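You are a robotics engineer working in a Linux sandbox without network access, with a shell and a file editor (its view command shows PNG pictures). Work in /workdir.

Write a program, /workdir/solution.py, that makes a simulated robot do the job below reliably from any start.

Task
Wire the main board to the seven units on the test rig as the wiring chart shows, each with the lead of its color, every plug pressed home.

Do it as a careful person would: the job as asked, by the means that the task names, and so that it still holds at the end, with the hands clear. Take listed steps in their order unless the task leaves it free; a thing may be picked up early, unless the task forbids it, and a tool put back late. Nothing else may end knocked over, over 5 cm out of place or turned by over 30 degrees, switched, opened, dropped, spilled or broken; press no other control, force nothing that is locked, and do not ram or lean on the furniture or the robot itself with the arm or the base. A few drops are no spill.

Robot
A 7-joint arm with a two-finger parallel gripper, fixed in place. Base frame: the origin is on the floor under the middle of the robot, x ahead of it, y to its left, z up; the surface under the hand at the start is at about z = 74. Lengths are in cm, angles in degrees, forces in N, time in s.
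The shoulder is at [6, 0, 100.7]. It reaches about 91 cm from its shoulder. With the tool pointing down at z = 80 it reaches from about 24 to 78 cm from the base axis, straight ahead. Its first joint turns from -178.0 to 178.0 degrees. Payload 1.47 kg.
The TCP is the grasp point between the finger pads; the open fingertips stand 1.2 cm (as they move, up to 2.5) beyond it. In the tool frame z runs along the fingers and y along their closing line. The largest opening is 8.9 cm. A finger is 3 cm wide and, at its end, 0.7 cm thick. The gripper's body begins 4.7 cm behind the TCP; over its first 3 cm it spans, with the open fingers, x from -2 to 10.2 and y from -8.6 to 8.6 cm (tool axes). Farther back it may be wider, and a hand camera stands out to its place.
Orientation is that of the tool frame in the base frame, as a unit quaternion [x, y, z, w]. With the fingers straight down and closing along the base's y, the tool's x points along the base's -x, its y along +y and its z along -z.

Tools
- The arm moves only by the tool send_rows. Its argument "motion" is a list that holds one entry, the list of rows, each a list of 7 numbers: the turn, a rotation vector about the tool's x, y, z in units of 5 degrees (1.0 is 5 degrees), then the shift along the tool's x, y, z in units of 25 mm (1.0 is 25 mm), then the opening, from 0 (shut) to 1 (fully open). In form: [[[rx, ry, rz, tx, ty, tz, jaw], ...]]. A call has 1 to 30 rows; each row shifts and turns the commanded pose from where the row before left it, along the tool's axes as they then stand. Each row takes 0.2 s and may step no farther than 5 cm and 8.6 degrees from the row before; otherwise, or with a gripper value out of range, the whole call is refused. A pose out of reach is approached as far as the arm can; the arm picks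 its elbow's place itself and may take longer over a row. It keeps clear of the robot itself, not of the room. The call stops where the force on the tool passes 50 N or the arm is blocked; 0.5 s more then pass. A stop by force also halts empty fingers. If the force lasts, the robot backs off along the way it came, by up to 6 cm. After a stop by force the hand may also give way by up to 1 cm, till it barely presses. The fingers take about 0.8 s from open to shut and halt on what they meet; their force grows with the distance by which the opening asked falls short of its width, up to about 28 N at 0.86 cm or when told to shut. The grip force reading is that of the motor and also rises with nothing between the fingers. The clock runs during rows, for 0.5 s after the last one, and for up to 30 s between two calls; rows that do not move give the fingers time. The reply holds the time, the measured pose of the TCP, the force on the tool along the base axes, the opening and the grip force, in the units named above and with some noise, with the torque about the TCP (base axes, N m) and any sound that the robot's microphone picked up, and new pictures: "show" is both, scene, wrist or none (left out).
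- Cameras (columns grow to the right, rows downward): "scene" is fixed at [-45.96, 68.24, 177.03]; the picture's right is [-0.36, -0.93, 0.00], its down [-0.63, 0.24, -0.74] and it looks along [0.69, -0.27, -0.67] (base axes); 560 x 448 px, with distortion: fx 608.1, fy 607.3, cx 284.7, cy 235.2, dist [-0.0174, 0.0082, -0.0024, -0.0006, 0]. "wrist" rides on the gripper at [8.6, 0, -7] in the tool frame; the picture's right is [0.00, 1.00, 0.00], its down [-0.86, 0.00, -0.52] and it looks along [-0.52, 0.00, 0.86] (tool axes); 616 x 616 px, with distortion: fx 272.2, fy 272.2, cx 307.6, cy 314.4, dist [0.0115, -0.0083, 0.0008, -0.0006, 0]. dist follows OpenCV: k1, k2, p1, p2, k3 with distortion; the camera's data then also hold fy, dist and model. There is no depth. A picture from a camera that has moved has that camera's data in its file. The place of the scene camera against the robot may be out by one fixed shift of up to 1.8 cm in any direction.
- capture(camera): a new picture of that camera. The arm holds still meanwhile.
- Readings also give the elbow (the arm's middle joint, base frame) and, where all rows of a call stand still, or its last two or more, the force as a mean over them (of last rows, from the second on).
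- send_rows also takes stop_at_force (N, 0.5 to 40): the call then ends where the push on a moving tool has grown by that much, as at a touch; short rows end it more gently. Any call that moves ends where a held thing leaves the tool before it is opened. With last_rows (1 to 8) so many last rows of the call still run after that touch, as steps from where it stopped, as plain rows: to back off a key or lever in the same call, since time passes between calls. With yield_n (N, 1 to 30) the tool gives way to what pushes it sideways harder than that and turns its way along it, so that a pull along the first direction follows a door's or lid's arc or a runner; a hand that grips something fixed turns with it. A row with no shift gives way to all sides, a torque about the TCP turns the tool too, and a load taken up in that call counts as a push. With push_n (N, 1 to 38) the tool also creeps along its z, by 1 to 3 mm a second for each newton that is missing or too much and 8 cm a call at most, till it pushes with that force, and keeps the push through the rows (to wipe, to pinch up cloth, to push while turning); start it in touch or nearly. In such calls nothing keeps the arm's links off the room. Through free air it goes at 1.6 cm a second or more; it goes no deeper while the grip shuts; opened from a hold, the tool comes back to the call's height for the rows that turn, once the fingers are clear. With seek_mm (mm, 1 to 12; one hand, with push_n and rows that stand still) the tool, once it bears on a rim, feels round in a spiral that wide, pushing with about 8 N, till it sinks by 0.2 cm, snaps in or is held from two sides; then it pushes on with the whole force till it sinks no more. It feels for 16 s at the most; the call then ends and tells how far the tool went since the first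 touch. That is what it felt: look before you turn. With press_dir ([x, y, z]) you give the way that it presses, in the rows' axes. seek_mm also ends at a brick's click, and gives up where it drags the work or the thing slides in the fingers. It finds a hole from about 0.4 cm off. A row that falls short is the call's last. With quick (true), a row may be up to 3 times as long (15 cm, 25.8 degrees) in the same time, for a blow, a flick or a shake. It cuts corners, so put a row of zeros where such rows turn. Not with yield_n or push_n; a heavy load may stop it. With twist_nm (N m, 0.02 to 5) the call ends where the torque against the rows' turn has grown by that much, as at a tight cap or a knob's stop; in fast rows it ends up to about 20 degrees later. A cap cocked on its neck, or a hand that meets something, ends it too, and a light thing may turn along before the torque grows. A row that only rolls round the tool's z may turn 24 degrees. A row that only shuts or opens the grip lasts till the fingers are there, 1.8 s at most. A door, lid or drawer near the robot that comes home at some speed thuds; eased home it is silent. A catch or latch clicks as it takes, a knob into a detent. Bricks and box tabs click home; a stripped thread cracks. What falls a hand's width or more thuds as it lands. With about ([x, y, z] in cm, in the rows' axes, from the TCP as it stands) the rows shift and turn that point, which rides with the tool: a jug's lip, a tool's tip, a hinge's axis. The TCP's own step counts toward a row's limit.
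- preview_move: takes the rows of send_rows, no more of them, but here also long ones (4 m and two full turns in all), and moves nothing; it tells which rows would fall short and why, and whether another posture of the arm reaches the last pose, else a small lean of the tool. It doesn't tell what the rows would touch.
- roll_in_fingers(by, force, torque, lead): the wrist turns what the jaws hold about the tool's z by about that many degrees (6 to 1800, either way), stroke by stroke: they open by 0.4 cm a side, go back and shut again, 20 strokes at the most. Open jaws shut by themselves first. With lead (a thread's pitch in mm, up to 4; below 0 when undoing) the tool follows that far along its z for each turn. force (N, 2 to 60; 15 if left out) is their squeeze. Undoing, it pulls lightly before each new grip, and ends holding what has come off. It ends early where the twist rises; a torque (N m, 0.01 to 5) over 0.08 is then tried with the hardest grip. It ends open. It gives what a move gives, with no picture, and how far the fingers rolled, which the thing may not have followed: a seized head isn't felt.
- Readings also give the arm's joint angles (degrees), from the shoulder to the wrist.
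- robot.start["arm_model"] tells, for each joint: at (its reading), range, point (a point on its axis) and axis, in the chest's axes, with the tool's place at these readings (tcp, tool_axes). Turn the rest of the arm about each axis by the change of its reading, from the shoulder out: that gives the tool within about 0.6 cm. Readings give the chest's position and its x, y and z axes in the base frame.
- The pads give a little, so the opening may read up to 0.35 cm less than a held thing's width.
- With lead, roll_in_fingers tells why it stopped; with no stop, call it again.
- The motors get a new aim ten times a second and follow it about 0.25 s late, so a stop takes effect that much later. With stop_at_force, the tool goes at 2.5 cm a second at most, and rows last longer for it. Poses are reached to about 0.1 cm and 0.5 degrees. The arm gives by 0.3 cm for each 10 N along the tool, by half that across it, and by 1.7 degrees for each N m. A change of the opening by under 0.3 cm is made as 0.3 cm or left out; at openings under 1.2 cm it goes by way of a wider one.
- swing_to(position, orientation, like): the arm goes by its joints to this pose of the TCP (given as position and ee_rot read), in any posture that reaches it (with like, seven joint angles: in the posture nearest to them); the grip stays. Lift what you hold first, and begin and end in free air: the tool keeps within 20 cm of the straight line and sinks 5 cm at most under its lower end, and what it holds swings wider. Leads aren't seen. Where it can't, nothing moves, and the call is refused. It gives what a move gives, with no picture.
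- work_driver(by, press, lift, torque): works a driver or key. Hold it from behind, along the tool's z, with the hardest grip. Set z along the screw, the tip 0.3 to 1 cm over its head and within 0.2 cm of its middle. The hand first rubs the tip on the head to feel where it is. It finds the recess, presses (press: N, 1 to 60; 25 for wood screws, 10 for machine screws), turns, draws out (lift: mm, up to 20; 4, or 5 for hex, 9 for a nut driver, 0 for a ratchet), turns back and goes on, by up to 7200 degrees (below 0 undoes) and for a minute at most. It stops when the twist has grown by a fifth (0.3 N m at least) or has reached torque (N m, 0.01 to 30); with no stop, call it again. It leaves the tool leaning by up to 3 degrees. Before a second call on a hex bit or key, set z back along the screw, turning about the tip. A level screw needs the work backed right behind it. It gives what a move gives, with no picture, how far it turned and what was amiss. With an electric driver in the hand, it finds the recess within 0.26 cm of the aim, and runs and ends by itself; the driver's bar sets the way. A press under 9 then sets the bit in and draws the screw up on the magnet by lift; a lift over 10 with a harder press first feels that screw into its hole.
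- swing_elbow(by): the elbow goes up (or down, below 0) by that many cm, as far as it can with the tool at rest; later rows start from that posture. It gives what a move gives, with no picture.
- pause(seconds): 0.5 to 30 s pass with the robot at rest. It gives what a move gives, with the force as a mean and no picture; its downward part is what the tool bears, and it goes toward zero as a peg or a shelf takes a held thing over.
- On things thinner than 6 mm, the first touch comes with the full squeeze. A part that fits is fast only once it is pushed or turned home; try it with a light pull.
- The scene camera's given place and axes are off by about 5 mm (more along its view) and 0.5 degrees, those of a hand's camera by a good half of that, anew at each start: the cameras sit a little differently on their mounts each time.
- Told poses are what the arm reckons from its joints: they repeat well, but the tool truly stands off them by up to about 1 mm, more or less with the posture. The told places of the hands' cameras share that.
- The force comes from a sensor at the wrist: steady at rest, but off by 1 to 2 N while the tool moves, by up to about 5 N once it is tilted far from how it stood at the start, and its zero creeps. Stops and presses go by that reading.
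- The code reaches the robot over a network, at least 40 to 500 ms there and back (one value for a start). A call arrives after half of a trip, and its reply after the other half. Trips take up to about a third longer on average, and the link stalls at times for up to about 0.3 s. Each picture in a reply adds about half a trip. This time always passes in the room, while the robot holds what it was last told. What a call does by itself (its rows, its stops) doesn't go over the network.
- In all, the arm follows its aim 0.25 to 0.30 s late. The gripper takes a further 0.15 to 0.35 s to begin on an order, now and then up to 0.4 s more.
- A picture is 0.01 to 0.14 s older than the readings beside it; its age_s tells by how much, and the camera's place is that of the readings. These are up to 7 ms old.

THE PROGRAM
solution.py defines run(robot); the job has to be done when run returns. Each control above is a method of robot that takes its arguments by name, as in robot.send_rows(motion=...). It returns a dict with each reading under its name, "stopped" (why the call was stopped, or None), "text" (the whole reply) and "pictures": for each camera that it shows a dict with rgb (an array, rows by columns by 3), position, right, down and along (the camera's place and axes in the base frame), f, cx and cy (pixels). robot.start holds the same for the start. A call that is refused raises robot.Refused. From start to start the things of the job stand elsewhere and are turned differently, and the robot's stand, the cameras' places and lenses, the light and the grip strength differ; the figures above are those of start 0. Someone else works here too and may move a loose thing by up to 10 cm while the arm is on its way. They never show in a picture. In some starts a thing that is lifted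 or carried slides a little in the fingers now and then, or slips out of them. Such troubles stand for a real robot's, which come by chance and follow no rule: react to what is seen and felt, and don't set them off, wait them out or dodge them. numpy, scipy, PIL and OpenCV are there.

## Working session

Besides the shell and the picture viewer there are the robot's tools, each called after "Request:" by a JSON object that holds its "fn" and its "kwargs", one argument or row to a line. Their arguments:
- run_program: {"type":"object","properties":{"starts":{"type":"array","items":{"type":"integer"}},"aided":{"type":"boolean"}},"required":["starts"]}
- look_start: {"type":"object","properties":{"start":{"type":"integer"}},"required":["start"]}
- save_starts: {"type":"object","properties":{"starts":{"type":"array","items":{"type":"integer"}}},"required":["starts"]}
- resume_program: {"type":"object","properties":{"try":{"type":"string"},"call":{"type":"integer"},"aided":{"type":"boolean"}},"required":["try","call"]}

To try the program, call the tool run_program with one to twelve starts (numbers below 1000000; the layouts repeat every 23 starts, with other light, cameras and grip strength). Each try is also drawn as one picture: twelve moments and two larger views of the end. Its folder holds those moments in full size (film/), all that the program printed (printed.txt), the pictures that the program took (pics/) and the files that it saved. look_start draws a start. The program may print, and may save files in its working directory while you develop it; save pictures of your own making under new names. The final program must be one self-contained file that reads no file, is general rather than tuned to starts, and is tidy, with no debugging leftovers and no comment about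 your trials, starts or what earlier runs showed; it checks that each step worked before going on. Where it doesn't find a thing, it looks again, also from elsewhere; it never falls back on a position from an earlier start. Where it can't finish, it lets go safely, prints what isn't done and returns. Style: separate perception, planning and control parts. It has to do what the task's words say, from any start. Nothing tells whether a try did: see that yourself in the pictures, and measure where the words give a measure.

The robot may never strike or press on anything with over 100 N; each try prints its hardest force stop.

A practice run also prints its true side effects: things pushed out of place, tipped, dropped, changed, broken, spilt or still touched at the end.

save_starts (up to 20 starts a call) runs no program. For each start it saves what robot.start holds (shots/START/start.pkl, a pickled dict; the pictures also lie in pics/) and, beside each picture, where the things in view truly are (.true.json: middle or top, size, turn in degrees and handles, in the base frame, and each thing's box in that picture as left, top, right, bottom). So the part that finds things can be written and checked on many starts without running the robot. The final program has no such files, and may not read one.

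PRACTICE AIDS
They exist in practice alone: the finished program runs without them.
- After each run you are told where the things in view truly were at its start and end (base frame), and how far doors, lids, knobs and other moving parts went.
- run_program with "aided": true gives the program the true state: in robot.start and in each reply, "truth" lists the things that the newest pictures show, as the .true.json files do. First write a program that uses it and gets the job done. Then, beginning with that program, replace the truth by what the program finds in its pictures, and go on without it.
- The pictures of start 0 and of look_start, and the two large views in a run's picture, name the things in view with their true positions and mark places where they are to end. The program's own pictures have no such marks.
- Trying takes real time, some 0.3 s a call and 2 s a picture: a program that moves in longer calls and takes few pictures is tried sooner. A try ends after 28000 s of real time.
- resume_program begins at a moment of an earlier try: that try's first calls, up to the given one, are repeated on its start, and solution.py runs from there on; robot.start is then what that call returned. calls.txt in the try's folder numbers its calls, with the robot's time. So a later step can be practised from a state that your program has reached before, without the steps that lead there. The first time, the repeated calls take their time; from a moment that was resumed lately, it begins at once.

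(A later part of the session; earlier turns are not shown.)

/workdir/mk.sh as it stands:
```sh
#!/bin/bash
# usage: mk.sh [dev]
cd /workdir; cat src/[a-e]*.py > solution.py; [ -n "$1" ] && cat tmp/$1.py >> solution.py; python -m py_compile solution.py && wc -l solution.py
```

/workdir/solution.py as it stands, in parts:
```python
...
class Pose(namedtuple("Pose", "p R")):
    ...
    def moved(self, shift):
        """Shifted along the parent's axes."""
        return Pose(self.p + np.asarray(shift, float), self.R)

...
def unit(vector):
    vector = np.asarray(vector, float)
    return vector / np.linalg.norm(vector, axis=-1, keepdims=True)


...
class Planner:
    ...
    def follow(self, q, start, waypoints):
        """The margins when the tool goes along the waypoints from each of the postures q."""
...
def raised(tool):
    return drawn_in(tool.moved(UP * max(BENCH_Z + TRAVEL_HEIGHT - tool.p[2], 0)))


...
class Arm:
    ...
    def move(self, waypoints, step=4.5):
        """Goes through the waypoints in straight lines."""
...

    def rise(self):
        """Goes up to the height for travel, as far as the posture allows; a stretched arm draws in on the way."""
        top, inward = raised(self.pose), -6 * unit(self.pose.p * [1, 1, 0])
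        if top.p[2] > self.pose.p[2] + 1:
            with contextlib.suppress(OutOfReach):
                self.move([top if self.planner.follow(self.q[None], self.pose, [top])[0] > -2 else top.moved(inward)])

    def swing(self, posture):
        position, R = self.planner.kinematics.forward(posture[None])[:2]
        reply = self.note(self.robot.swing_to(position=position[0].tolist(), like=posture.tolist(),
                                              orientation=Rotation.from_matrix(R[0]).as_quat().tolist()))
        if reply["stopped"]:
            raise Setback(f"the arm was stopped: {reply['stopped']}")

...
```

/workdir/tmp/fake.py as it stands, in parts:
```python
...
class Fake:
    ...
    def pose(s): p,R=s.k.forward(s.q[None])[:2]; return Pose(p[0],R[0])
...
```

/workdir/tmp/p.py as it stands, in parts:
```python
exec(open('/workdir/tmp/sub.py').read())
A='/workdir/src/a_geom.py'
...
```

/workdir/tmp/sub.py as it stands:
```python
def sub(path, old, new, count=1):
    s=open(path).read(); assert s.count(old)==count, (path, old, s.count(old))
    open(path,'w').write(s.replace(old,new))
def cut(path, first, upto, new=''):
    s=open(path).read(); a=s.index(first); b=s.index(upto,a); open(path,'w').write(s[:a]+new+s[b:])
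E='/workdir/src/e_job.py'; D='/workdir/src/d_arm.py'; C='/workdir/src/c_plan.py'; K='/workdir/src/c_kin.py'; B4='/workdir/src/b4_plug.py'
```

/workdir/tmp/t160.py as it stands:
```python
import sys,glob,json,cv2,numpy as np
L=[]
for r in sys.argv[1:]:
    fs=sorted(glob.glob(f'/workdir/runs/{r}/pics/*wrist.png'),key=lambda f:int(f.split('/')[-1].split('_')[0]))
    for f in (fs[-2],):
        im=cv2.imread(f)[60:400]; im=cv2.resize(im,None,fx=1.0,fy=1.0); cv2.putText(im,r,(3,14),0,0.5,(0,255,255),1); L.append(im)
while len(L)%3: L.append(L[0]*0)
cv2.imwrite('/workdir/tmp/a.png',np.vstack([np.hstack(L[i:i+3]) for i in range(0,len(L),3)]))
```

Request:
{"fn": "resume_program", "kwargs": {
  "try": "043_start308",
  "call": 515
}}

```text
start 308: the program ran to its end; ended at 1038 s after 14 calls; force stops 0; side effects: none; picture: runs/046_start308/film.png
truly, at the start (base frame, cm): red lead middle [74.9, 1.0, 74.3]; red plug middle [64.0, -8.4, 74.7], turned -50.0 degrees; red plug middle [85.9, 10.1, 74.7], turned -50.0 degrees; blue lead middle [33.6, 53.6, 74.8]; blue plug middle [20.9, 46.7, 74.9], turned -63.0 degrees; blue plug middle [46.0, 60.7, 74.7], turned -59.0 degrees; white lead middle [33.9, 44.5, 74.3]; white plug middle [27.9, 31.6, 74.6], turned -17.0 degrees; white plug middle [41.1, 56.7, 74.6], turned -26.0 degrees; yellow lead middle [78.3, 9.6, 74.3]; yellow plug middle [67.3, 0.4, 74.7], turned -50.0 degrees; yellow plug middle [89.3, 18.7, 74.7], turned -50.0 degrees; purple lead middle [82.0, 0.3, 74.3]; purple plug middle [72.3, -10.3, 74.6], turned -43.0 degrees; purple plug middle [91.7, 10.7, 74.6], turned -43.0 degrees; orange lead middle [25.2, 49.9, 74.3]
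truly, at the end (base frame, cm): red lead middle [43.7, 39.1, 81.1]; red plug middle [43.4, 43.7, 78.6], turned 45.0 degrees; red plug middle [47.0, 30.4, 79.0], turned 46.0 degrees; blue lead middle [33.4, 53.9, 74.7]; blue plug middle [21.0, 46.7, 74.9], turned -65.0 degrees; blue plug middle [45.6, 61.5, 74.7], turned -59.0 degrees; white lead middle [54.6, 29.8, 82.7]; white plug middle [52.4, 34.6, 78.6], turned -135.0 degrees; white plug middle [54.8, 22.7, 79.1], turned -136.0 degrees; yellow lead middle [57.1, 27.1, 83.2]; yellow plug middle [57.0, 30.1, 78.6], turned -46.0 degrees; yellow plug middle [52.1, 25.1, 79.0], turned 164.0 degrees; purple lead middle [57.0, 25.5, 85.1]; purple plug middle [61.5, 25.5, 78.7], turned 46.0 degrees; purple plug middle [49.5, 27.8, 79.0], turned 46.0 degrees; orange lead middle [25.2, 49.9, 74.3]
rig [50.8 26.8 74. ] at [37.5 37.6 91.5] [ 156.3   22.  -100.7  142.7   54.5   16.2  146.3] margin [2.5] range [-175. -116. -175.   -3. -175.  -95. -175.] [175. 118. 175. 181. 175. 178. 175.]
follow [-1.3]
margin [2.5] self [4.5] mast [ 4.5  9.6  5.2 10.5] elbow [ -1.1   8.8 128.2]
  send_rows [34.6 34.8 97.9] [ 173.6   38.9 -123.2  145.8   53.8   34.3  148.3] None None , approached as far as the arm can: row 3 (row 3: the arm would meet the robot's body; short by 3.6 cm and 0.0 degrees)
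SETBACK the arm fell short of its aim
margin [-2.3] self [-0.3] mast [ 5.4  9.1 -0.3  4.8] elbow [ -9.6   6.2 125.3]
  send_rows [34.5 34.8 99.2] [ 175.    39.4 -125.9  144.8   50.9   36.2  150.2] None None 
  send_rows [34.5 34.8 99.2] [ 175.    39.3 -125.8  144.8   50.9   36.2  150.2] None None , approached as far as the arm can: row 1 (row 1: the arm would meet the robot's body; short by 3.1 cm and 0.0 degrees)
margin [-2.] self [-0.] mast [ 5.9  9.7 -0.   5.1] elbow [ -9.7   5.7 125.3]
  send_rows [34.5 34.8 99.2] [ 175.    39.3 -125.8  144.8   50.9   36.2  150.2] None None , approached as far as the arm can: row 1 (row 1: the arm would meet the robot's body; short by 3.1 cm and 0.0 degrees)
  swing_to [ 12.8  64.5 116.8] [150.9   0.7 -67.4 113.1  -4.4   8.7 105.9] None None 
  swing_to [ 18.8  45.7 101. ] [107.7 -19.5 -25.7 137.5 -46.3  39.9  67.3] None None 
  preview every row is in reach
  send_rows [ 18.7  45.8 100.5] [107.7 -18.8 -25.9 137.6 -45.8  39.5  67.2] None None 
viewed (-36, 6)
  preview every row is in reach
  send_rows [ 69.7  -5.4 100.6] [108.5 -65.2 -87.1  93.2 -50.9  60.4 -26. ] None None 
viewed (36, 6)
```

```bash
cd /workdir; python - <<'E'
exec(open('/workdir/tmp/sub.py').read())
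cut(D,'''    def rise(self)''','''    def swing(self''','''    def rise(self):
        """Goes up to the height for travel, as far as the posture allows; a stretched arm draws in on the way."""
        top, inward = raised(self.pose), -6 * unit(self.pose.p * [1, 1, 0])
        if top.p[2] > self.pose.p[2] + 1:
            goal = max((top, top.moved(inward)), key=lambda end: min(self.planner.follow(self.q[None], self.pose, [end])[0], -2))
            with contextlib.suppress(OutOfReach):
                self.move([goal])

''')
E
./mk.sh; awk 'length>130' solution.py; rm -rf src_047; cp -r src src_047; diff tmp/final_043.py solution.py; (timeout 100 python tmp/fake.py 9 > tmp/f0.txt 2>&1 & timeout 100 python tmp/fake.py 11 > tmp/f1.txt 2>&1; wait); tail -n 3 tmp/f0.txt tmp/f1.txt | cut -c1-300; md5sum solution.py
```

```text
2071 solution.py
1280a1281,1284
> class OutOfReach(Setback):
>     """The arm's posture did not let it get all the way."""
> 
> 
1329c1333
<                 raise Setback("the arm fell short of its aim")
---
>                 raise OutOfReach("the arm fell short of its aim")
1398c1402
<         """Goes up to the height for travel; a stretched arm draws in on the way."""
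---
>         """Goes up to the height for travel, as far as the posture allows; a stretched arm draws in on the way."""
1401c1405,1407
<             self.move([top if self.planner.follow(self.q[None], self.pose, [top])[0] > -2 else top.moved(inward)])
---
>             goal = max((top, top.moved(inward)), key=lambda end: min(self.planner.follow(self.q[None], self.pose, [end])[0], -2))
>             with contextlib.suppress(OutOfReach):
>                 self.move([goal])
==> tmp/f0.txt <==
9 seated 14 sim 1010 real 25 swings 48 q4 163 whiA:62/0 whiB:53/-180 greA:68/0 greB:62/-180 purA:68/-180 purB:54/-90 yelA:56/-60 yelB:53/-90 redA:68/-180 redB:47/-60 bluA:68/-180 bluB:50/-60 oraA:68/0 oraB:51/-90 [-12  -7  28] [ 0 -7 28] [12 -7 28] [  8 -15  24] [ -8 -15  24]

==> tmp/f1.txt <==
11 seated 14 sim 1042 real 28 swings 52 q4 164 whiA:68/0 whiB:63/-90 greA:68/0 greB:57/-180 purA:68/-180 purB:55/-90 yelA:68/-90 yelB:53/-90 redA:50/-180 redB:20/-117 redB:62/-90 bluA:68/-180 bluB:63/-90 oraA:68/0 oraB:61/-90 [-12  -7  28] [ 0 -7 28] [12 -7 28] [  8 -15  24] [ -8 -15  24]
0a6c6a8bf54b2dc52ca32d7de61d6465  solution.py
```

Request:
{"fn": "run_program", "kwargs": {
  "starts": [301,303,305,307,309,311,313,315,317,319,321,331]
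}}

```text
start 301: the program ran to its end; ended at 1419 s after 755 calls; force stops 0; side effects: none; picture: runs/047_start301/film.png
truly, at the start (base frame, cm): red lead middle [51.7, -40.1, 74.3]; red plug middle [37.4, -40.8, 74.7], turned -88.0 degrees; red plug middle [66.0, -39.6, 74.7], turned -88.0 degrees; blue lead middle [52.8, 21.8, 74.3]; blue plug middle [38.6, 20.4, 74.7], turned -85.0 degrees; blue plug middle [67.1, 23.1, 74.7], turned -85.0 degrees; white lead middle [46.7, 17.9, 74.3]; white plug middle [32.6, 15.6, 74.6], turned -81.0 degrees; white plug middle [60.8, 20.0, 74.6], turned -81.0 degrees; yellow lead middle [44.5, -34.2, 74.3]; yellow plug middle [30.2, -32.7, 74.7], turned -96.0 degrees; yellow plug middle [58.7, -35.9, 74.7], turned -96.0 degrees; purple lead middle [45.3, -51.4, 74.3]; purple plug middle [31.3, -48.3, 74.6], turned -103.0 degrees; purple plug middle [59.2, -54.7, 74.6], turned -103.0 degrees; orange lead middle [41.1, 27.3, 74.3]
truly, at the end (base frame, cm): red lead middle [47.9, 6.9, 81.2]; red plug middle [51.5, 10.2, 78.6], turned 0.0 degrees; red plug middle [44.7, -1.8, 79.0], turned 1.0 degrees; blue lead middle [47.1, 4.9, 85.5]; blue plug middle [51.4, 3.8, 78.6], turned 1.0 degrees; blue plug middle [44.6, 1.9, 79.1], turned -1.0 degrees; white lead middle [49.8, -9.1, 83.3]; white plug middle [51.6, -2.6, 78.6], turned 179.0 degrees; white plug middle [44.6, -12.6, 79.1], turned -179.0 degrees; yellow lead middle [49.7, -11.3, 83.3]; yellow plug middle [51.6, -9.0, 78.6], turned -91.0 degrees; yellow plug middle [44.6, -9.0, 79.0], turned 120.0 degrees; purple lead middle [47.7, -12.4, 84.7]; purple plug middle [51.6, -15.5, 78.7], turned 1.0 degrees; purple plug middle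 [44.7, -5.4, 79.0], turned 1.0 degrees; orange lead middle [48.8, -23.1, 83.4]

start 303: the program ran to its end; ended at 1259 s after 744 calls; force stops 0; side effects: none; picture: runs/047_start303/film.png
truly, at the start (base frame, cm): red lead middle [49.3, -46.4, 74.3]; red plug middle [35.0, -47.6, 74.7], turned -85.0 degrees; red plug middle [63.6, -45.3, 74.7], turned -85.0 degrees; blue lead middle [56.0, 21.9, 74.3]; blue plug middle [41.8, 22.9, 74.7], turned -94.0 degrees; blue plug middle [70.3, 20.8, 74.7], turned -94.0 degrees; white lead middle [52.1, 14.6, 74.4]; white plug middle [37.9, 15.7, 74.6], turned -96.0 degrees; white plug middle [66.2, 12.7, 74.6], turned -98.0 degrees; yellow lead middle [49.9, -39.7, 74.3]; yellow plug middle [35.6, -39.6, 74.7], turned -91.0 degrees; yellow plug middle [64.2, -40.0, 74.7], turned -91.0 degrees; purple lead middle [54.7, -51.6, 74.3]; purple plug middle [40.5, -53.9, 74.6], turned -81.0 degrees; purple plug middle [68.8, -49.5, 74.6], turned -81.0 degrees; orange lead middle [58.6, 15.9, 74.4]
truly, at the end (base frame, cm): red lead middle [52.9, 1.8, 82.0]; red plug middle [56.5, 5.2, 78.6], turned 0.0 degrees; red plug middle [49.7, -6.8, 79.0], turned 0.0 degrees; blue lead middle [53.6, -0.1, 83.8]; blue plug middle [56.6, -1.2, 78.6], turned 0.0 degrees; blue plug middle [49.6, -3.2, 79.0], turned 0.0 degrees; white lead middle [55.3, -13.6, 83.9]; white plug middle [56.6, -7.6, 78.6], turned 180.0 degrees; white plug middle [49.6, -17.7, 79.1], turned 180.0 degrees; yellow lead middle [54.7, -16.1, 83.6]; yellow plug middle [56.6, -14.0, 78.6], turned -90.0 degrees; yellow plug middle [49.7, -14.0, 79.0], turned 120.0 degrees; purple lead middle [54.1, -17.1, 85.1]; purple plug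 middle [56.6, -20.5, 78.7], turned 1.0 degrees; purple plug middle [49.7, -10.4, 79.0], turned 1.0 degrees; orange lead middle [56.1, -25.0, 80.4]
orange lead: the fingers did not close squarely on the orange plug

start 305: the program ran to its end; ended at 1387 s after 801 calls; force stops 0; side effects: none; picture: runs/047_start305/film.png
truly, at the start (base frame, cm): red lead middle [58.1, -50.7, 74.3]; red plug middle [44.3, -47.0, 74.7], turned -105.0 degrees; red plug middle [71.9, -54.6, 74.7], turned -105.0 degrees; blue lead middle [58.0, 29.3, 74.3]; blue plug middle [43.9, 32.1, 74.7], turned -101.0 degrees; blue plug middle [72.0, 26.4, 74.7], turned -101.0 degrees; white lead middle [48.5, 12.9, 74.3]; white plug middle [34.3, 10.6, 74.6], turned -81.0 degrees; white plug middle [62.6, 15.0, 74.6], turned -82.0 degrees; yellow lead middle [55.7, -42.9, 74.3]; yellow plug middle [41.8, -39.4, 74.7], turned -105.0 degrees; yellow plug middle [69.5, -46.6, 74.7], turned -105.0 degrees; purple lead middle [51.3, -57.4, 74.3]; purple plug middle [37.0, -58.1, 74.6], turned -88.0 degrees; purple plug middle [65.6, -56.9, 74.6], turned -88.0 degrees; orange lead middle [59.4, 17.6, 74.3]
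truly, at the end (base frame, cm): red lead middle [53.3, 1.6, 80.8]; red plug middle [56.6, 5.2, 78.6], turned 0.0 degrees; red plug middle [49.7, -6.8, 79.0], turned 0.0 degrees; blue lead middle [55.6, -1.1, 81.7]; blue plug middle [56.5, -1.2, 78.6], turned -90.0 degrees; blue plug middle [49.7, -3.2, 79.0], turned 0.0 degrees; white lead middle [55.2, -13.7, 83.9]; white plug middle [56.6, -7.6, 78.6], turned 179.0 degrees; white plug middle [49.7, -17.7, 79.1], turned 180.0 degrees; yellow lead middle [54.6, -16.1, 83.6]; yellow plug middle [56.6, -14.0, 78.6], turned -90.0 degrees; yellow plug middle [49.6, -14.0, 79.0], turned 120.0 degrees; purple lead middle [53.6, -17.2, 85.1]; purple plug middle [56.6, -20.5, 78.7], turned 1.0 degrees; purple plug middle [49.7, -10.4, 79.0], turned 1.0 degrees; orange lead middle [56.2, -25.4, 80.5]
green lead: the arm finds no way on with the plug
blue lead: the arm was stopped: stopped in row 5: the held thing left the tool; the commanded pose is now the measured one

start 307: the program ran to its end; ended at 1252 s after 698 calls; force stops 0; side effects: none; picture: runs/047_start307/film.png
truly, at the start (base frame, cm): red lead middle [52.5, -52.5, 74.3]; red plug middle [38.1, -52.5, 74.7], turned -91.0 degrees; red plug middle [66.8, -52.8, 74.7], turned -91.0 degrees; blue lead middle [55.5, 20.6, 74.3]; blue plug middle [41.2, 21.5, 74.7], turned -94.0 degrees; blue plug middle [69.8, 19.6, 74.7], turned -94.0 degrees; white lead middle [53.9, 6.7, 74.3]; white plug middle [39.9, 3.9, 74.6], turned -79.0 degrees; white plug middle [68.0, 9.4, 74.6], turned -79.0 degrees; yellow lead middle [60.5, -46.8, 74.3]; yellow plug middle [46.1, -46.2, 74.7], turned -93.0 degrees; yellow plug middle [74.7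, -47.6, 74.7], turned -93.0 degrees; purple lead middle [53.0, -58.5, 74.3]; purple plug middle [38.7, -57.2, 74.6], turned -95.0 degrees; purple plug middle [67.2, -59.9, 74.6], turned -95.0 degrees; orange lead middle [58.9, 12.8, 74.3]
truly, at the end (base frame, cm): red lead middle [58.0, -3.1, 81.2]; red plug middle [61.6, 0.2, 78.6], turned 0.0 degrees; red plug middle [54.7, -11.7, 79.0], turned 1.0 degrees; blue lead middle [56.4, -5.6, 85.3]; blue plug middle [61.4, -6.2, 78.6], turned 3.0 degrees; blue plug middle [54.6, -8.1, 79.0], turned -1.0 degrees; white lead middle [59.6, -17.3, 82.9]; white plug middle [61.6, -12.6, 78.6], turned 180.0 degrees; white plug middle [54.8, -22.5, 79.1], turned 179.0 degrees; yellow lead middle [59.6, -21.1, 83.1]; yellow plug middle [61.6, -19.0, 78.6], turned -90.0 degrees; yellow plug middle [54.6, -19.0, 79.0], turned 120.0 degrees; purple lead middle [58.6, -22.3, 84.9]; purple plug middle [61.6, -25.5, 78.7], turned 1.0 degrees; purple plug middle [54.7, -15.4, 79.0], turned 0.0 degrees; orange lead middle [59.8, -32.0, 81.8]

start 309: the program ran to its end; ended at 1158 s after 691 calls; force stops 0; side effects: none; picture: runs/047_start309/film.png
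truly, at the start (base frame, cm): red lead middle [50.4, -52.3, 74.3]; red plug middle [36.1, -51.1, 74.7], turned -95.0 degrees; red plug middle [64.7, -53.7, 74.7], turned -95.0 degrees; blue lead middle [54.8, 20.6, 74.3]; blue plug middle [40.5, 21.3, 74.7], turned -93.0 degrees; blue plug middle [69.1, 19.7, 74.7], turned -93.0 degrees; white lead middle [51.1, 7.4, 74.3]; white plug middle [36.8, 7.4, 74.6], turned -91.0 degrees; white plug middle [65.4, 7.0, 74.6], turned -91.0 degrees; yellow lead middle [41.4, -47.1, 74.3]; yellow plug middle [27.2, -45.4, 74.7], turned -97.0 degrees; yellow plug middle [55.6, -49.0, 74.7], turned -97.0 degrees; purple lead middle [49.2, -58.8, 74.3]; purple plug middle [35.4, -55.1, 74.6], turned -106.0 degrees; purple plug middle [62.9, -62.8, 74.6], turned -106.0 degrees; orange lead middle [45.4, 14.9, 74.3]
truly, at the end (base frame, cm): red lead middle [47.7, -3.3, 81.8]; red plug middle [51.6, 0.3, 78.6], turned 30.0 degrees; red plug middle [44.7, -11.8, 79.0], turned 1.0 degrees; blue lead middle [49.5, -5.0, 82.8]; blue plug middle [51.6, -6.2, 78.6], turned 0.0 degrees; blue plug middle [44.6, -8.2, 79.0], turned 1.0 degrees; white lead middle [49.2, -18.0, 83.6]; white plug middle [51.6, -12.6, 78.6], turned 179.0 degrees; white plug middle [44.8, -22.7, 79.1], turned -180.0 degrees; yellow lead middle [49.5, -21.1, 83.0]; yellow plug middle [51.6, -19.0, 78.6], turned -90.0 degrees; yellow plug middle [44.6, -19.0, 79.0], turned 119.0 degrees; purple lead middle [47.8, -22.4, 84.7]; purple plug middle [51.5, -25.4, 78.6], turned 1.0 degrees; purple plug middle [44.7, -15.4, 79.0], turned 0.0 degrees; orange lead middle [48.7, -33.0, 83.5]

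start 311: the program ran to its end; ended at 1396 s after 748 calls; force stops 0; side effects: none; picture: runs/047_start311/film.png
truly, at the start (base frame, cm): red lead middle [53.9, -56.6, 74.3]; red plug middle [39.6, -56.7, 74.7], turned -90.0 degrees; red plug middle [68.3, -56.7, 74.7], turned -90.0 degrees; blue lead middle [57.0, 16.7, 74.3]; blue plug middle [43.0, 13.9, 74.7], turned -79.0 degrees; blue plug middle [71.1, 19.4, 74.7], turned -79.0 degrees; white lead middle [45.4, 7.7, 74.3]; white plug middle [32.0, 12.7, 74.6], turned -111.0 degrees; white plug middle [58.7, 2.4, 74.6], turned -111.0 degrees; yellow lead middle [53.3, -52.3, 74.3]; yellow plug middle [39.0, -53.4, 74.7], turned -86.0 degrees; yellow plug middle [67.6, -51.5, 74.7], turned -86.0 degrees; purple lead middle [52.2, -60.6, 74.3]; purple plug middle [37.9, -60.0, 74.6], turned -93.0 degrees; purple plug middle [66.5, -61.4, 74.6], turned -93.0 degrees; orange lead middle [59.3, 7.7, 74.3]
truly, at the end (base frame, cm): red lead middle [53.0, -8.2, 81.2]; red plug middle [56.6, -4.8, 78.6], turned 0.0 degrees; red plug middle [49.7, -16.8, 79.0], turned 1.0 degrees; blue lead middle [51.5, -10.5, 85.3]; blue plug middle [56.4, -11.2, 78.6], turned 2.0 degrees; blue plug middle [49.6, -13.1, 79.0], turned -1.0 degrees; white lead middle [56.0, -23.7, 84.0]; white plug middle [56.6, -17.6, 78.6], turned -180.0 degrees; white plug middle [49.7, -27.6, 79.0], turned 179.0 degrees; yellow lead middle [54.9, -26.5, 83.7]; yellow plug middle [56.6, -24.0, 78.6], turned -90.0 degrees; yellow plug middle [49.6, -24.0, 79.0], turned 91.0 degrees; purple lead middle [53.9, -27.3, 84.8]; purple plug middle [56.6, -30.4, 78.7], turned 1.0 degrees; purple plug middle [49.7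, -20.4, 79.0], turned 0.0 degrees; orange lead middle [56.0, -35.3, 80.1]
red lead: the red plug is not where it was

start 313: the program ran to its end; ended at 1432 s after 740 calls; force stops 0; side effects: none; picture: runs/047_start313/film.png
truly, at the start (base frame, cm): red lead middle [56.6, -46.6, 74.3]; red plug middle [42.3, -45.4, 74.7], turned -95.0 degrees; red plug middle [70.8, -48.0, 74.7], turned -95.0 degrees; blue lead middle [58.9, 26.9, 74.5]; blue plug middle [45.3, 22.4, 74.7], turned -73.0 degrees; blue plug middle [72.5, 31.4, 74.7], turned -72.0 degrees; white lead middle [60.5, 15.1, 74.3]; white plug middle [46.2, 15.7, 74.6], turned -93.0 degrees; white plug middle [74.8, 14.2, 74.6], turned -93.0 degrees; yellow lead middle [47.5, -40.1, 74.3]; yellow plug middle [33.2, -38.5, 74.7], turned -97.0 degrees; yellow plug middle [61.7, -42.0, 74.7], turned -97.0 degrees; purple lead middle [50.6, -48.3, 74.3]; purple plug middle [36.4, -50.2, 74.6], turned -83.0 degrees; purple plug middle [64.7, -46.5, 74.6], turned -82.0 degrees; orange lead middle [50.7, 20.5, 74.3]
truly, at the end (base frame, cm): red lead middle [53.2, 1.9, 81.1]; red plug middle [56.6, 5.2, 78.6], turned 0.0 degrees; red plug middle [49.7, -6.7, 79.0], turned 1.0 degrees; blue lead middle [52.3, -0.1, 85.3]; blue plug middle [56.4, -1.2, 78.6], turned 0.0 degrees; blue plug middle [49.6, -3.2, 79.0], turned 1.0 degrees; white lead middle [55.4, -14.2, 83.7]; white plug middle [56.6, -7.6, 78.6], turned -180.0 degrees; white plug middle [49.7, -17.7, 79.0], turned 180.0 degrees; yellow lead middle [54.8, -15.3, 82.0]; yellow plug middle [56.5, -14.0, 78.6], turned -90.0 degrees; yellow plug middle [49.7, -14.0, 79.0], turned 120.0 degrees; purple lead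 middle [50.5, -17.2, 81.3]; purple plug middle [49.7, -10.4, 79.0], turned 179.0 degrees; purple plug middle [56.5, -20.4, 78.6], turned 180.0 degrees; orange lead middle [53.2, -27.8, 82.7]

start 315: the program ran to its end; ended at 1523 s after 770 calls; force stops 0; side effects: none; picture: runs/047_start315/film.png
truly, at the start (base frame, cm): red lead middle [55.5, -41.0, 74.4]; red plug middle [41.3, -41.8, 74.7], turned -90.0 degrees; red plug middle [69.6, -38.5, 74.7], turned -74.0 degrees; blue lead middle [53.8, 29.3, 74.3]; blue plug middle [39.5, 29.6, 74.7], turned -92.0 degrees; blue plug middle [68.1, 28.8, 74.7], turned -92.0 degrees; white lead middle [55.8, 20.8, 74.3]; white plug middle [41.5, 20.1, 74.6], turned -89.0 degrees; white plug middle [70.1, 21.7, 74.6], turned -85.0 degrees; yellow lead middle [63.4, -40.4, 74.3]; yellow plug middle [49.3, -38.2, 74.7], turned -99.0 degrees; yellow plug middle [77.5, -42.7, 74.7], turned -96.0 degrees; purple lead middle [56.2, -50.3, 74.3]; purple plug middle [42.2, -53.5, 74.6], turned -77.0 degrees; purple plug middle [70.2, -47.3, 74.6], turned -77.0 degrees; orange lead middle [65.4, 23.9, 74.3]
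truly, at the end (base frame, cm): red lead middle [58.2, 6.8, 81.2]; red plug middle [61.6, 10.2, 78.6], turned 0.0 degrees; red plug middle [54.7, -1.7, 79.0], turned 1.0 degrees; blue lead middle [58.9, 5.2, 83.6]; blue plug middle [61.5, 3.8, 78.6], turned 0.0 degrees; blue plug middle [54.6, 1.8, 79.0], turned 1.0 degrees; white lead middle [60.3, -8.6, 83.9]; white plug middle [61.6, -2.6, 78.6], turned 180.0 degrees; white plug middle [54.7, -12.7, 79.0], turned 180.0 degrees; yellow lead middle [59.4, -11.1, 83.7]; yellow plug middle [61.6, -9.0, 78.6], turned -91.0 degrees; yellow plug middle [54.6, -9.0, 79.0], turned 119.0 degrees; purple lead middle [58.3, -12.3, 85.2]; purple plug middle [61.6, -15.5, 78.7], turned 1.0 degrees; purple plug middle [54.8, -5.4, 79.0], turned 1.0 degrees; orange lead middle [60.8, -19.9, 80.2]
red lead: the arm finds no way on with the plug
orange lead: the arm finds no way on with the plug

start 317: the program ran to its end; ended at 1363 s after 771 calls; force stops 0; side effects: none; picture: runs/047_start317/film.png
truly, at the start (base frame, cm): red lead middle [47.5, -47.1, 74.4]; red plug middle [33.2, -46.5, 74.7], turned -94.0 degrees; red plug middle [61.8, -47.1, 74.7], turned -87.0 degrees; blue lead middle [50.8, 21.9, 74.3]; blue plug middle [36.6, 23.6, 74.7], turned -100.0 degrees; blue plug middle [64.8, 18.7, 74.7], turned -100.0 degrees; white lead middle [52.4, 10.6, 74.3]; white plug middle [38.1, 11.8, 74.6], turned -95.0 degrees; white plug middle [66.6, 9.1, 74.6], turned -95.0 degrees; yellow lead middle [42.2, -38.2, 74.3]; yellow plug middle [28.0, -36.0, 74.7], turned -98.0 degrees; yellow plug middle [56.5, -39.5, 74.7], turned -91.0 degrees; purple lead middle [55.1, -49.0, 74.3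]; purple plug middle [40.9, -50.4, 74.6], turned -88.0 degrees; purple plug middle [69.3, -48.0, 74.6], turned -87.0 degrees; orange lead middle [43.6, 19.7, 74.3]
truly, at the end (base frame, cm): red lead middle [48.5, 1.6, 81.0]; red plug middle [51.6, 5.2, 78.6], turned 0.0 degrees; red plug middle [44.7, -6.8, 79.0], turned 1.0 degrees; blue lead middle [50.8, -0.5, 81.8]; blue plug middle [51.5, -1.2, 78.6], turned -30.0 degrees; blue plug middle [44.7, -3.2, 79.0], turned 0.0 degrees; white lead middle [48.8, -14.0, 83.6]; white plug middle [51.6, -7.6, 78.6], turned 180.0 degrees; white plug middle [44.7, -17.6, 79.0], turned -180.0 degrees; yellow lead middle [47.5, -16.6, 83.6]; yellow plug middle [51.5, -14.0, 78.6], turned -91.0 degrees; yellow plug middle [44.7, -14.0, 79.0], turned 91.0 degrees; purple lead middle [46.7, -17.4, 84.2]; purple plug middle [51.5, -20.4, 78.7], turned 1.0 degrees; purple plug middle [44.7, -10.4, 79.0], turned 0.0 degrees; orange lead middle [50.0, -27.1, 81.8]

start 319: the program ran to its end; ended at 1286 s after 708 calls; force stops 0; side effects: none; picture: runs/047_start319/film.png
truly, at the start (base frame, cm): red lead middle [46.4, -43.4, 74.3]; red plug middle [34.2, -35.7, 74.7], turned -118.0 degrees; red plug middle [58.3, -51.3, 74.7], turned -122.0 degrees; blue lead middle [55.7, 26.8, 74.3]; blue plug middle [41.7, 24.1, 74.7], turned -80.0 degrees; blue plug middle [69.9, 29.2, 74.7], turned -80.0 degrees; white lead middle [54.1, 13.9, 74.3]; white plug middle [39.8, 13.9, 74.6], turned -91.0 degrees; white plug middle [68.4, 13.6, 74.6], turned -91.0 degrees; yellow lead middle [60.0, -46.8, 74.4]; yellow plug middle [45.6, -46.8, 74.7], turned -89.0 degrees; yellow plug middle [74.3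, -47.5, 74.7], turned -95.0 degrees; purple lead middle [53.3, -56.2, 74.3]; purple plug middle [39.4, -52.8, 74.6], turned -104.0 degrees; purple plug middle [67.2, -59.8, 74.6], turned -104.0 degrees; orange lead middle [53.9, 19.2, 74.3]
truly, at the end (base frame, cm): red lead middle [53.2, 1.8, 81.2]; red plug middle [56.6, 5.2, 78.6], turned -1.0 degrees; red plug middle [49.7, -6.7, 79.0], turned 1.0 degrees; blue lead middle [53.3, 0.0, 84.3]; blue plug middle [56.5, -1.2, 78.6], turned -1.0 degrees; blue plug middle [49.6, -3.2, 79.0], turned 0.0 degrees; white lead middle [54.9, -13.7, 83.9]; white plug middle [56.6, -7.6, 78.6], turned 180.0 degrees; white plug middle [49.6, -17.7, 79.1], turned 180.0 degrees; yellow lead middle [54.3, -16.0, 83.7]; yellow plug middle [56.6, -14.0, 78.6], turned -90.0 degrees; yellow plug middle [49.6, -14.0, 79.0], turned 120.0 degrees; purple lead middle [53.1, -17.3, 85.2]; purple plug middle [56.6, -20.5, 78.6], turned 1.0 degrees; purple plug middle [49.7, -10.4, 79.0], turned 0.0 degrees; orange lead middle [55.0, -26.0, 80.6]

start 321: the program ran to its end; ended at 1655 s after 938 calls; force stops 0; side effects: none; picture: runs/047_start321/film.png
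truly, at the start (base frame, cm): red lead middle [50.0, -53.0, 74.3]; red plug middle [35.7, -52.8, 74.7], turned -91.0 degrees; red plug middle [64.3, -53.4, 74.7], turned -91.0 degrees; blue lead middle [53.2, 11.8, 74.7]; blue plug middle [40.1, 17.6, 74.7], turned -114.0 degrees; blue plug middle [66.3, 6.1, 74.7], turned -114.0 degrees; white lead middle [45.8, 7.3, 74.3]; white plug middle [31.7, 4.6, 74.6], turned -80.0 degrees; white plug middle [59.8, 9.8, 74.6], turned -80.0 degrees; yellow lead middle [41.5, -44.3, 74.3]; yellow plug middle [27.4, -42.0, 74.7], turned -100.0 degrees; yellow plug middle [55.6, -46.8, 74.7], turned -100.0 degrees; purple lead middle [53.4, -60.2, 74.3]; purple plug middle [39.4, -63.0, 74.6], turned -79.0 degrees; purple plug middle [67.5, -57.6, 74.6], turned -79.0 degrees; orange lead middle [52.9, 11.8, 74.3]
truly, at the end (base frame, cm): red lead middle [48.3, -3.4, 81.3]; red plug middle [51.6, 0.2, 78.6], turned -1.0 degrees; red plug middle [44.7, -11.7, 79.0], turned 0.0 degrees; blue lead middle [49.5, -3.9, 83.1]; blue plug middle [51.6, -6.2, 78.6], turned 0.0 degrees; blue plug middle [44.7, -8.2, 79.0], turned 1.0 degrees; white lead middle [51.2, -18.9, 83.1]; white plug middle [44.6, -22.6, 79.1], turned 0.0 degrees; white plug middle [51.6, -12.6, 78.6], turned 0.0 degrees; yellow lead middle [50.3, -18.7, 81.3]; yellow plug middle [51.6, -19.0, 78.6], turned -90.0 degrees; yellow plug middle [44.7, -19.0, 79.0], turned 120.0 degrees; purple lead middle [50.1, -20.4, 82.2]; purple plug middle [44.7, -15.4, 79.0], turned -178.0 degrees; purple plug middle [51.5, -25.4, 78.7], turned -179.0 degrees; orange lead middle [50.1, -32.3, 80.8]
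purple lead: the flat purple plug sits askew in the fingers
purple lead: the flat purple plug sits askew in the fingers

start 331: the program ran to its end; ended at 1257 s after 742 calls; force stops 0; side effects: none; picture: runs/047_start331/film.png
truly, at the start (base frame, cm): red lead middle [74.9, 1.0, 74.3]; red plug middle [64.0, -8.4, 74.7], turned -50.0 degrees; red plug middle [85.9, 10.1, 74.7], turned -50.0 degrees; blue lead middle [33.6, 53.6, 74.8]; blue plug middle [20.9, 46.7, 74.9], turned -63.0 degrees; blue plug middle [46.0, 60.7, 74.7], turned -59.0 degrees; white lead middle [33.9, 44.5, 74.3]; white plug middle [27.9, 31.6, 74.6], turned -17.0 degrees; white plug middle [41.1, 56.7, 74.6], turned -26.0 degrees; yellow lead middle [78.3, 9.6, 74.3]; yellow plug middle [67.3, 0.4, 74.7], turned -50.0 degrees; yellow plug middle [89.3, 18.7, 74.7], turned -50.0 degrees; purple lead middle [82.0, 0.3, 74.3]; purple plug middle [72.3, -10.3, 74.6], turned -43.0 degrees; purple plug middle [91.7, 10.7, 74.6], turned -43.0 degrees; orange lead middle [25.2, 49.9, 74.3]
truly, at the end (base frame, cm): red lead middle [42.6, 38.2, 82.5]; red plug middle [43.4, 43.6, 78.6], turned 76.0 degrees; red plug middle [47.0, 30.4, 79.0], turned 46.0 degrees; blue lead middle [44.7, 39.2, 83.8]; blue plug middle [47.9, 39.1, 78.6], turned 46.0 degrees; blue plug middle [44.5, 32.8, 79.0], turned 46.0 degrees; white lead middle [56.5, 29.9, 82.8]; white plug middle [54.5, 22.6, 79.1], turned 45.0 degrees; white plug middle [52.5, 34.7, 78.7], turned 44.0 degrees; yellow lead middle [56.0, 29.6, 82.3]; yellow plug middle [57.0, 30.1, 78.6], turned -45.0 degrees; yellow plug middle [52.1, 25.2, 79.0], turned 167.0 degrees; purple lead middle [56.3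, 24.7, 83.8]; purple plug middle [61.5, 25.5, 78.6], turned 46.0 degrees; purple plug middle [49.6, 27.8, 79.0], turned 46.0 degrees; orange lead middle [64.3, 17.9, 82.5]
```

```bash
cd /workdir; R=$(for s in 301 303 305 307 309 311 313 315 317 319 321 331; do echo 047_start$s; done); python tmp/t160.py $R; python - $R <<'E'
import sys,glob,cv2,numpy as np
L=[]
for r in sys.argv[1:]:
    f=sorted(glob.glob(f'/workdir/runs/{r}/film/*.png'))[-1]; im=cv2.imread(f)[:,70:570]; im=cv2.resize(im,None,fx=.9,fy=.9,interpolation=cv2.INTER_AREA); cv2.putText(im,r,(3,14),0,0.5,(0,0,255),1); L.append(im)
cv2.imwrite('/workdir/tmp/b.png',np.vstack([np.hstack(L[i:i+4]) for i in range(0,12,4)]))
E
md5sum solution.py runs/047_start301/solution.py; cat runs/047_*/printed.txt
```

```text
0a6c6a8bf54b2dc52ca32d7de61d6465  solution.py
0a6c6a8bf54b2dc52ca32d7de61d6465  runs/047_start301/solution.py
orange lead: the fingers did not close squarely on the orange plug
green lead: the arm finds no way on with the plug
blue lead: the arm was stopped: stopped in row 5: the held thing left the tool; the commanded pose is now the measured one
red lead: the red plug is not where it was
red lead: the arm finds no way on with the plug
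orange lead: the arm finds no way on with the plug
purple lead: the flat purple plug sits askew in the fingers
purple lead: the flat purple plug sits askew in the fingers
```

View /workdir/tmp/a.png

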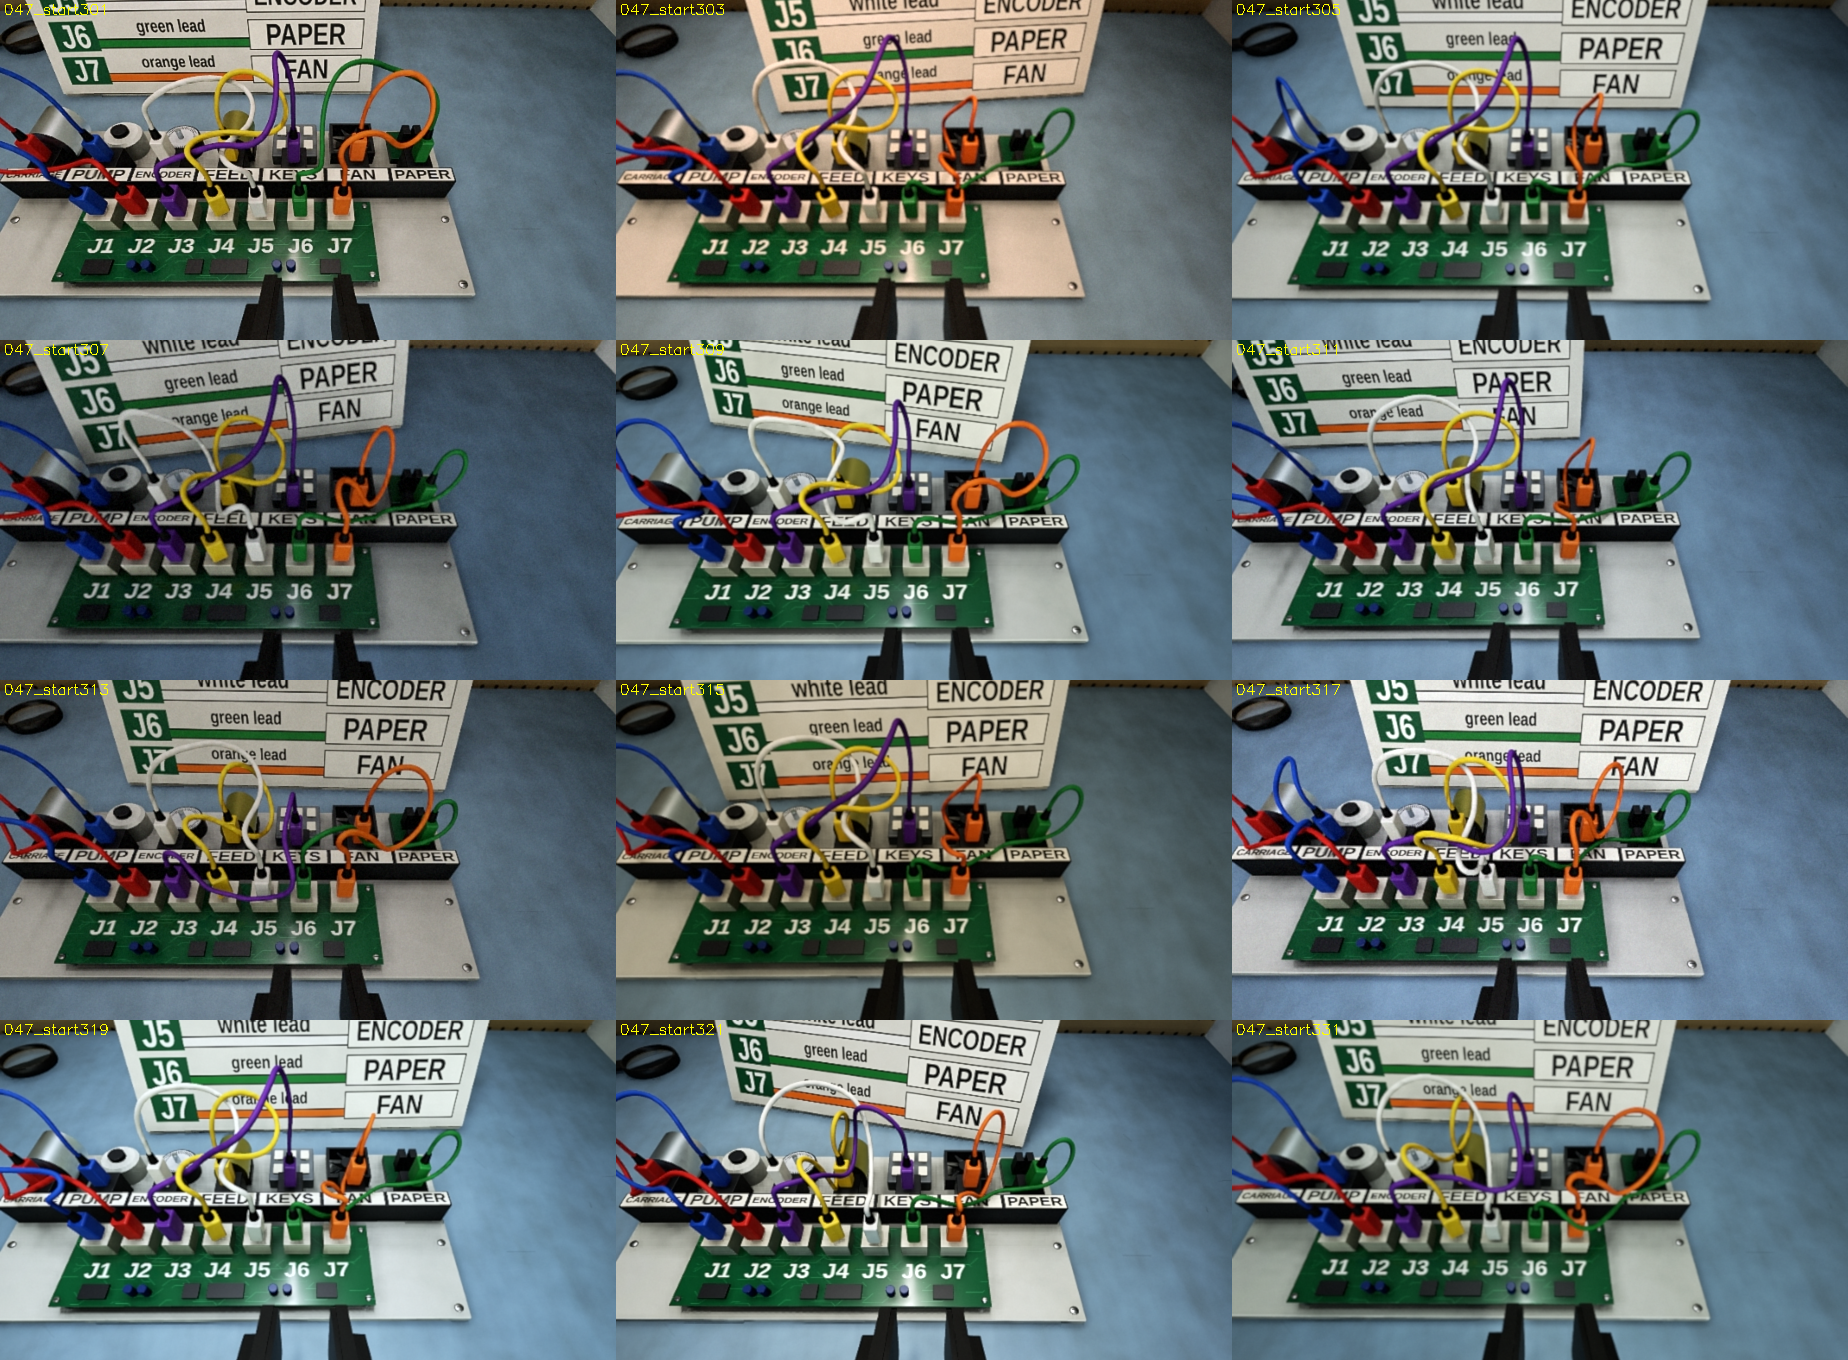

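View /workdir/tmp/b.png

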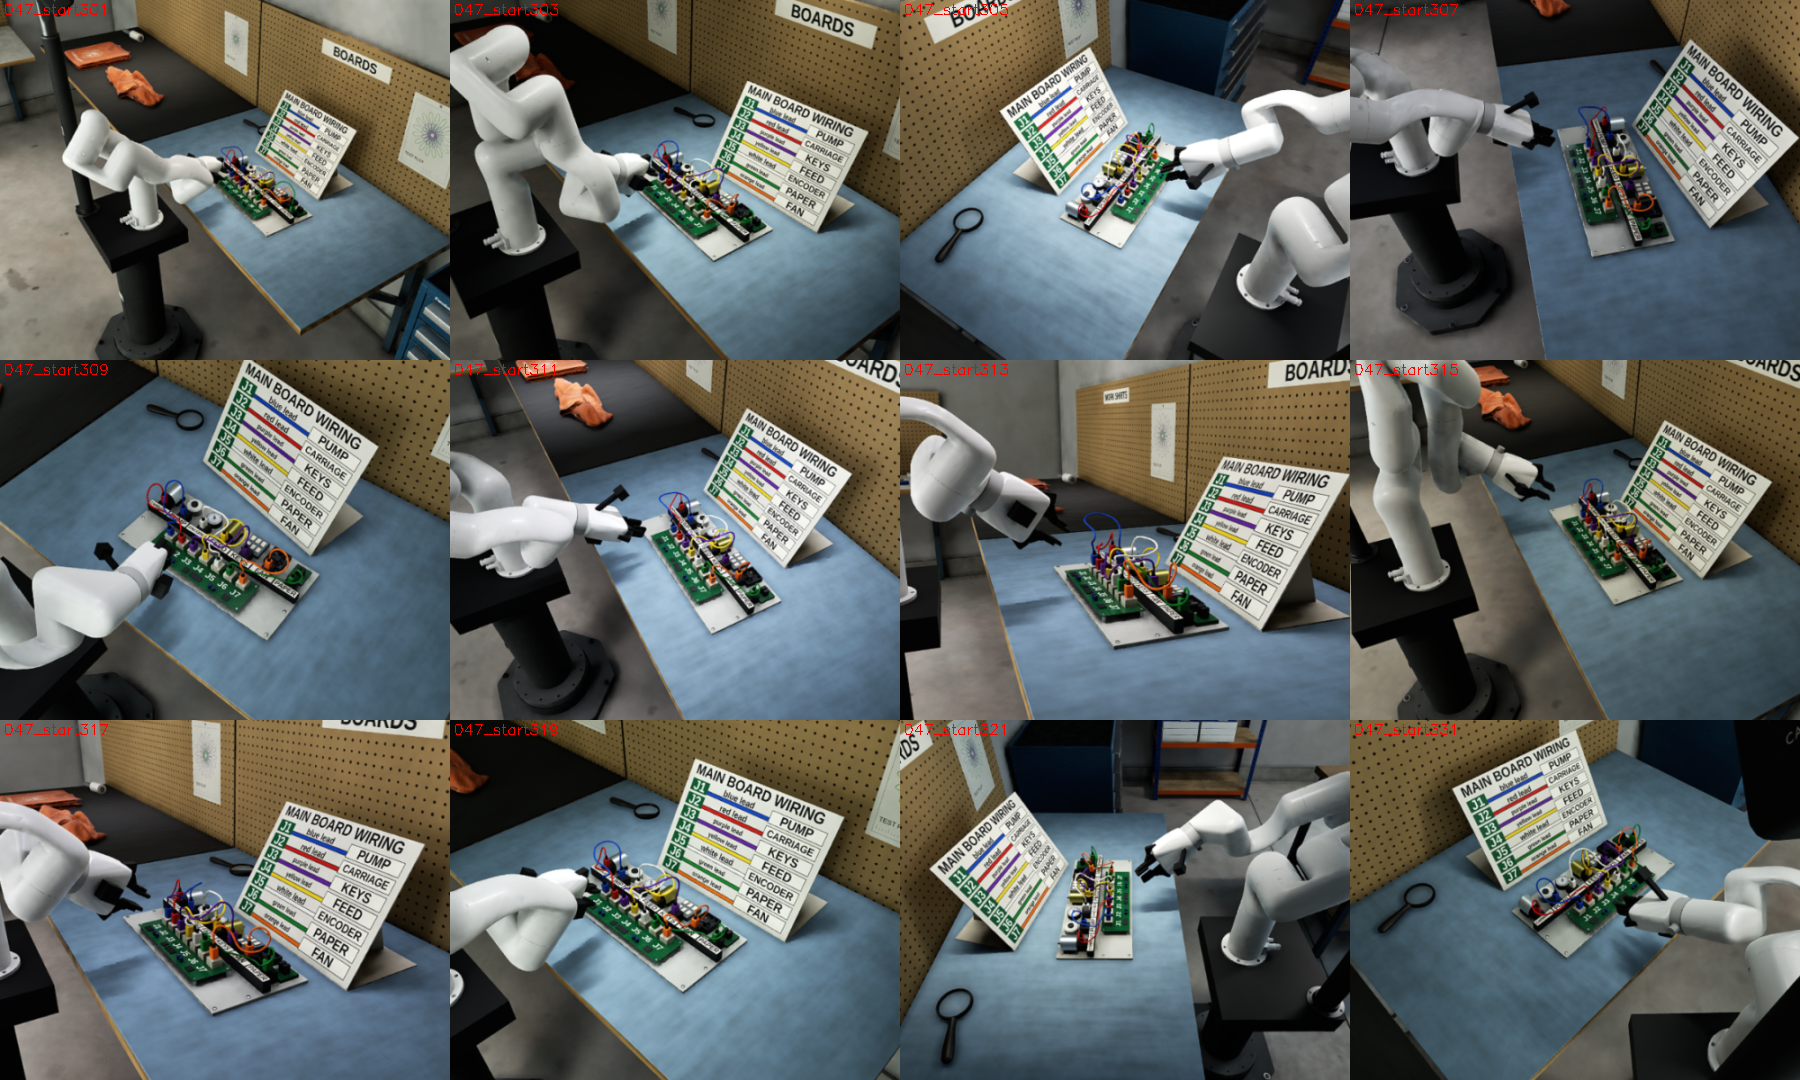

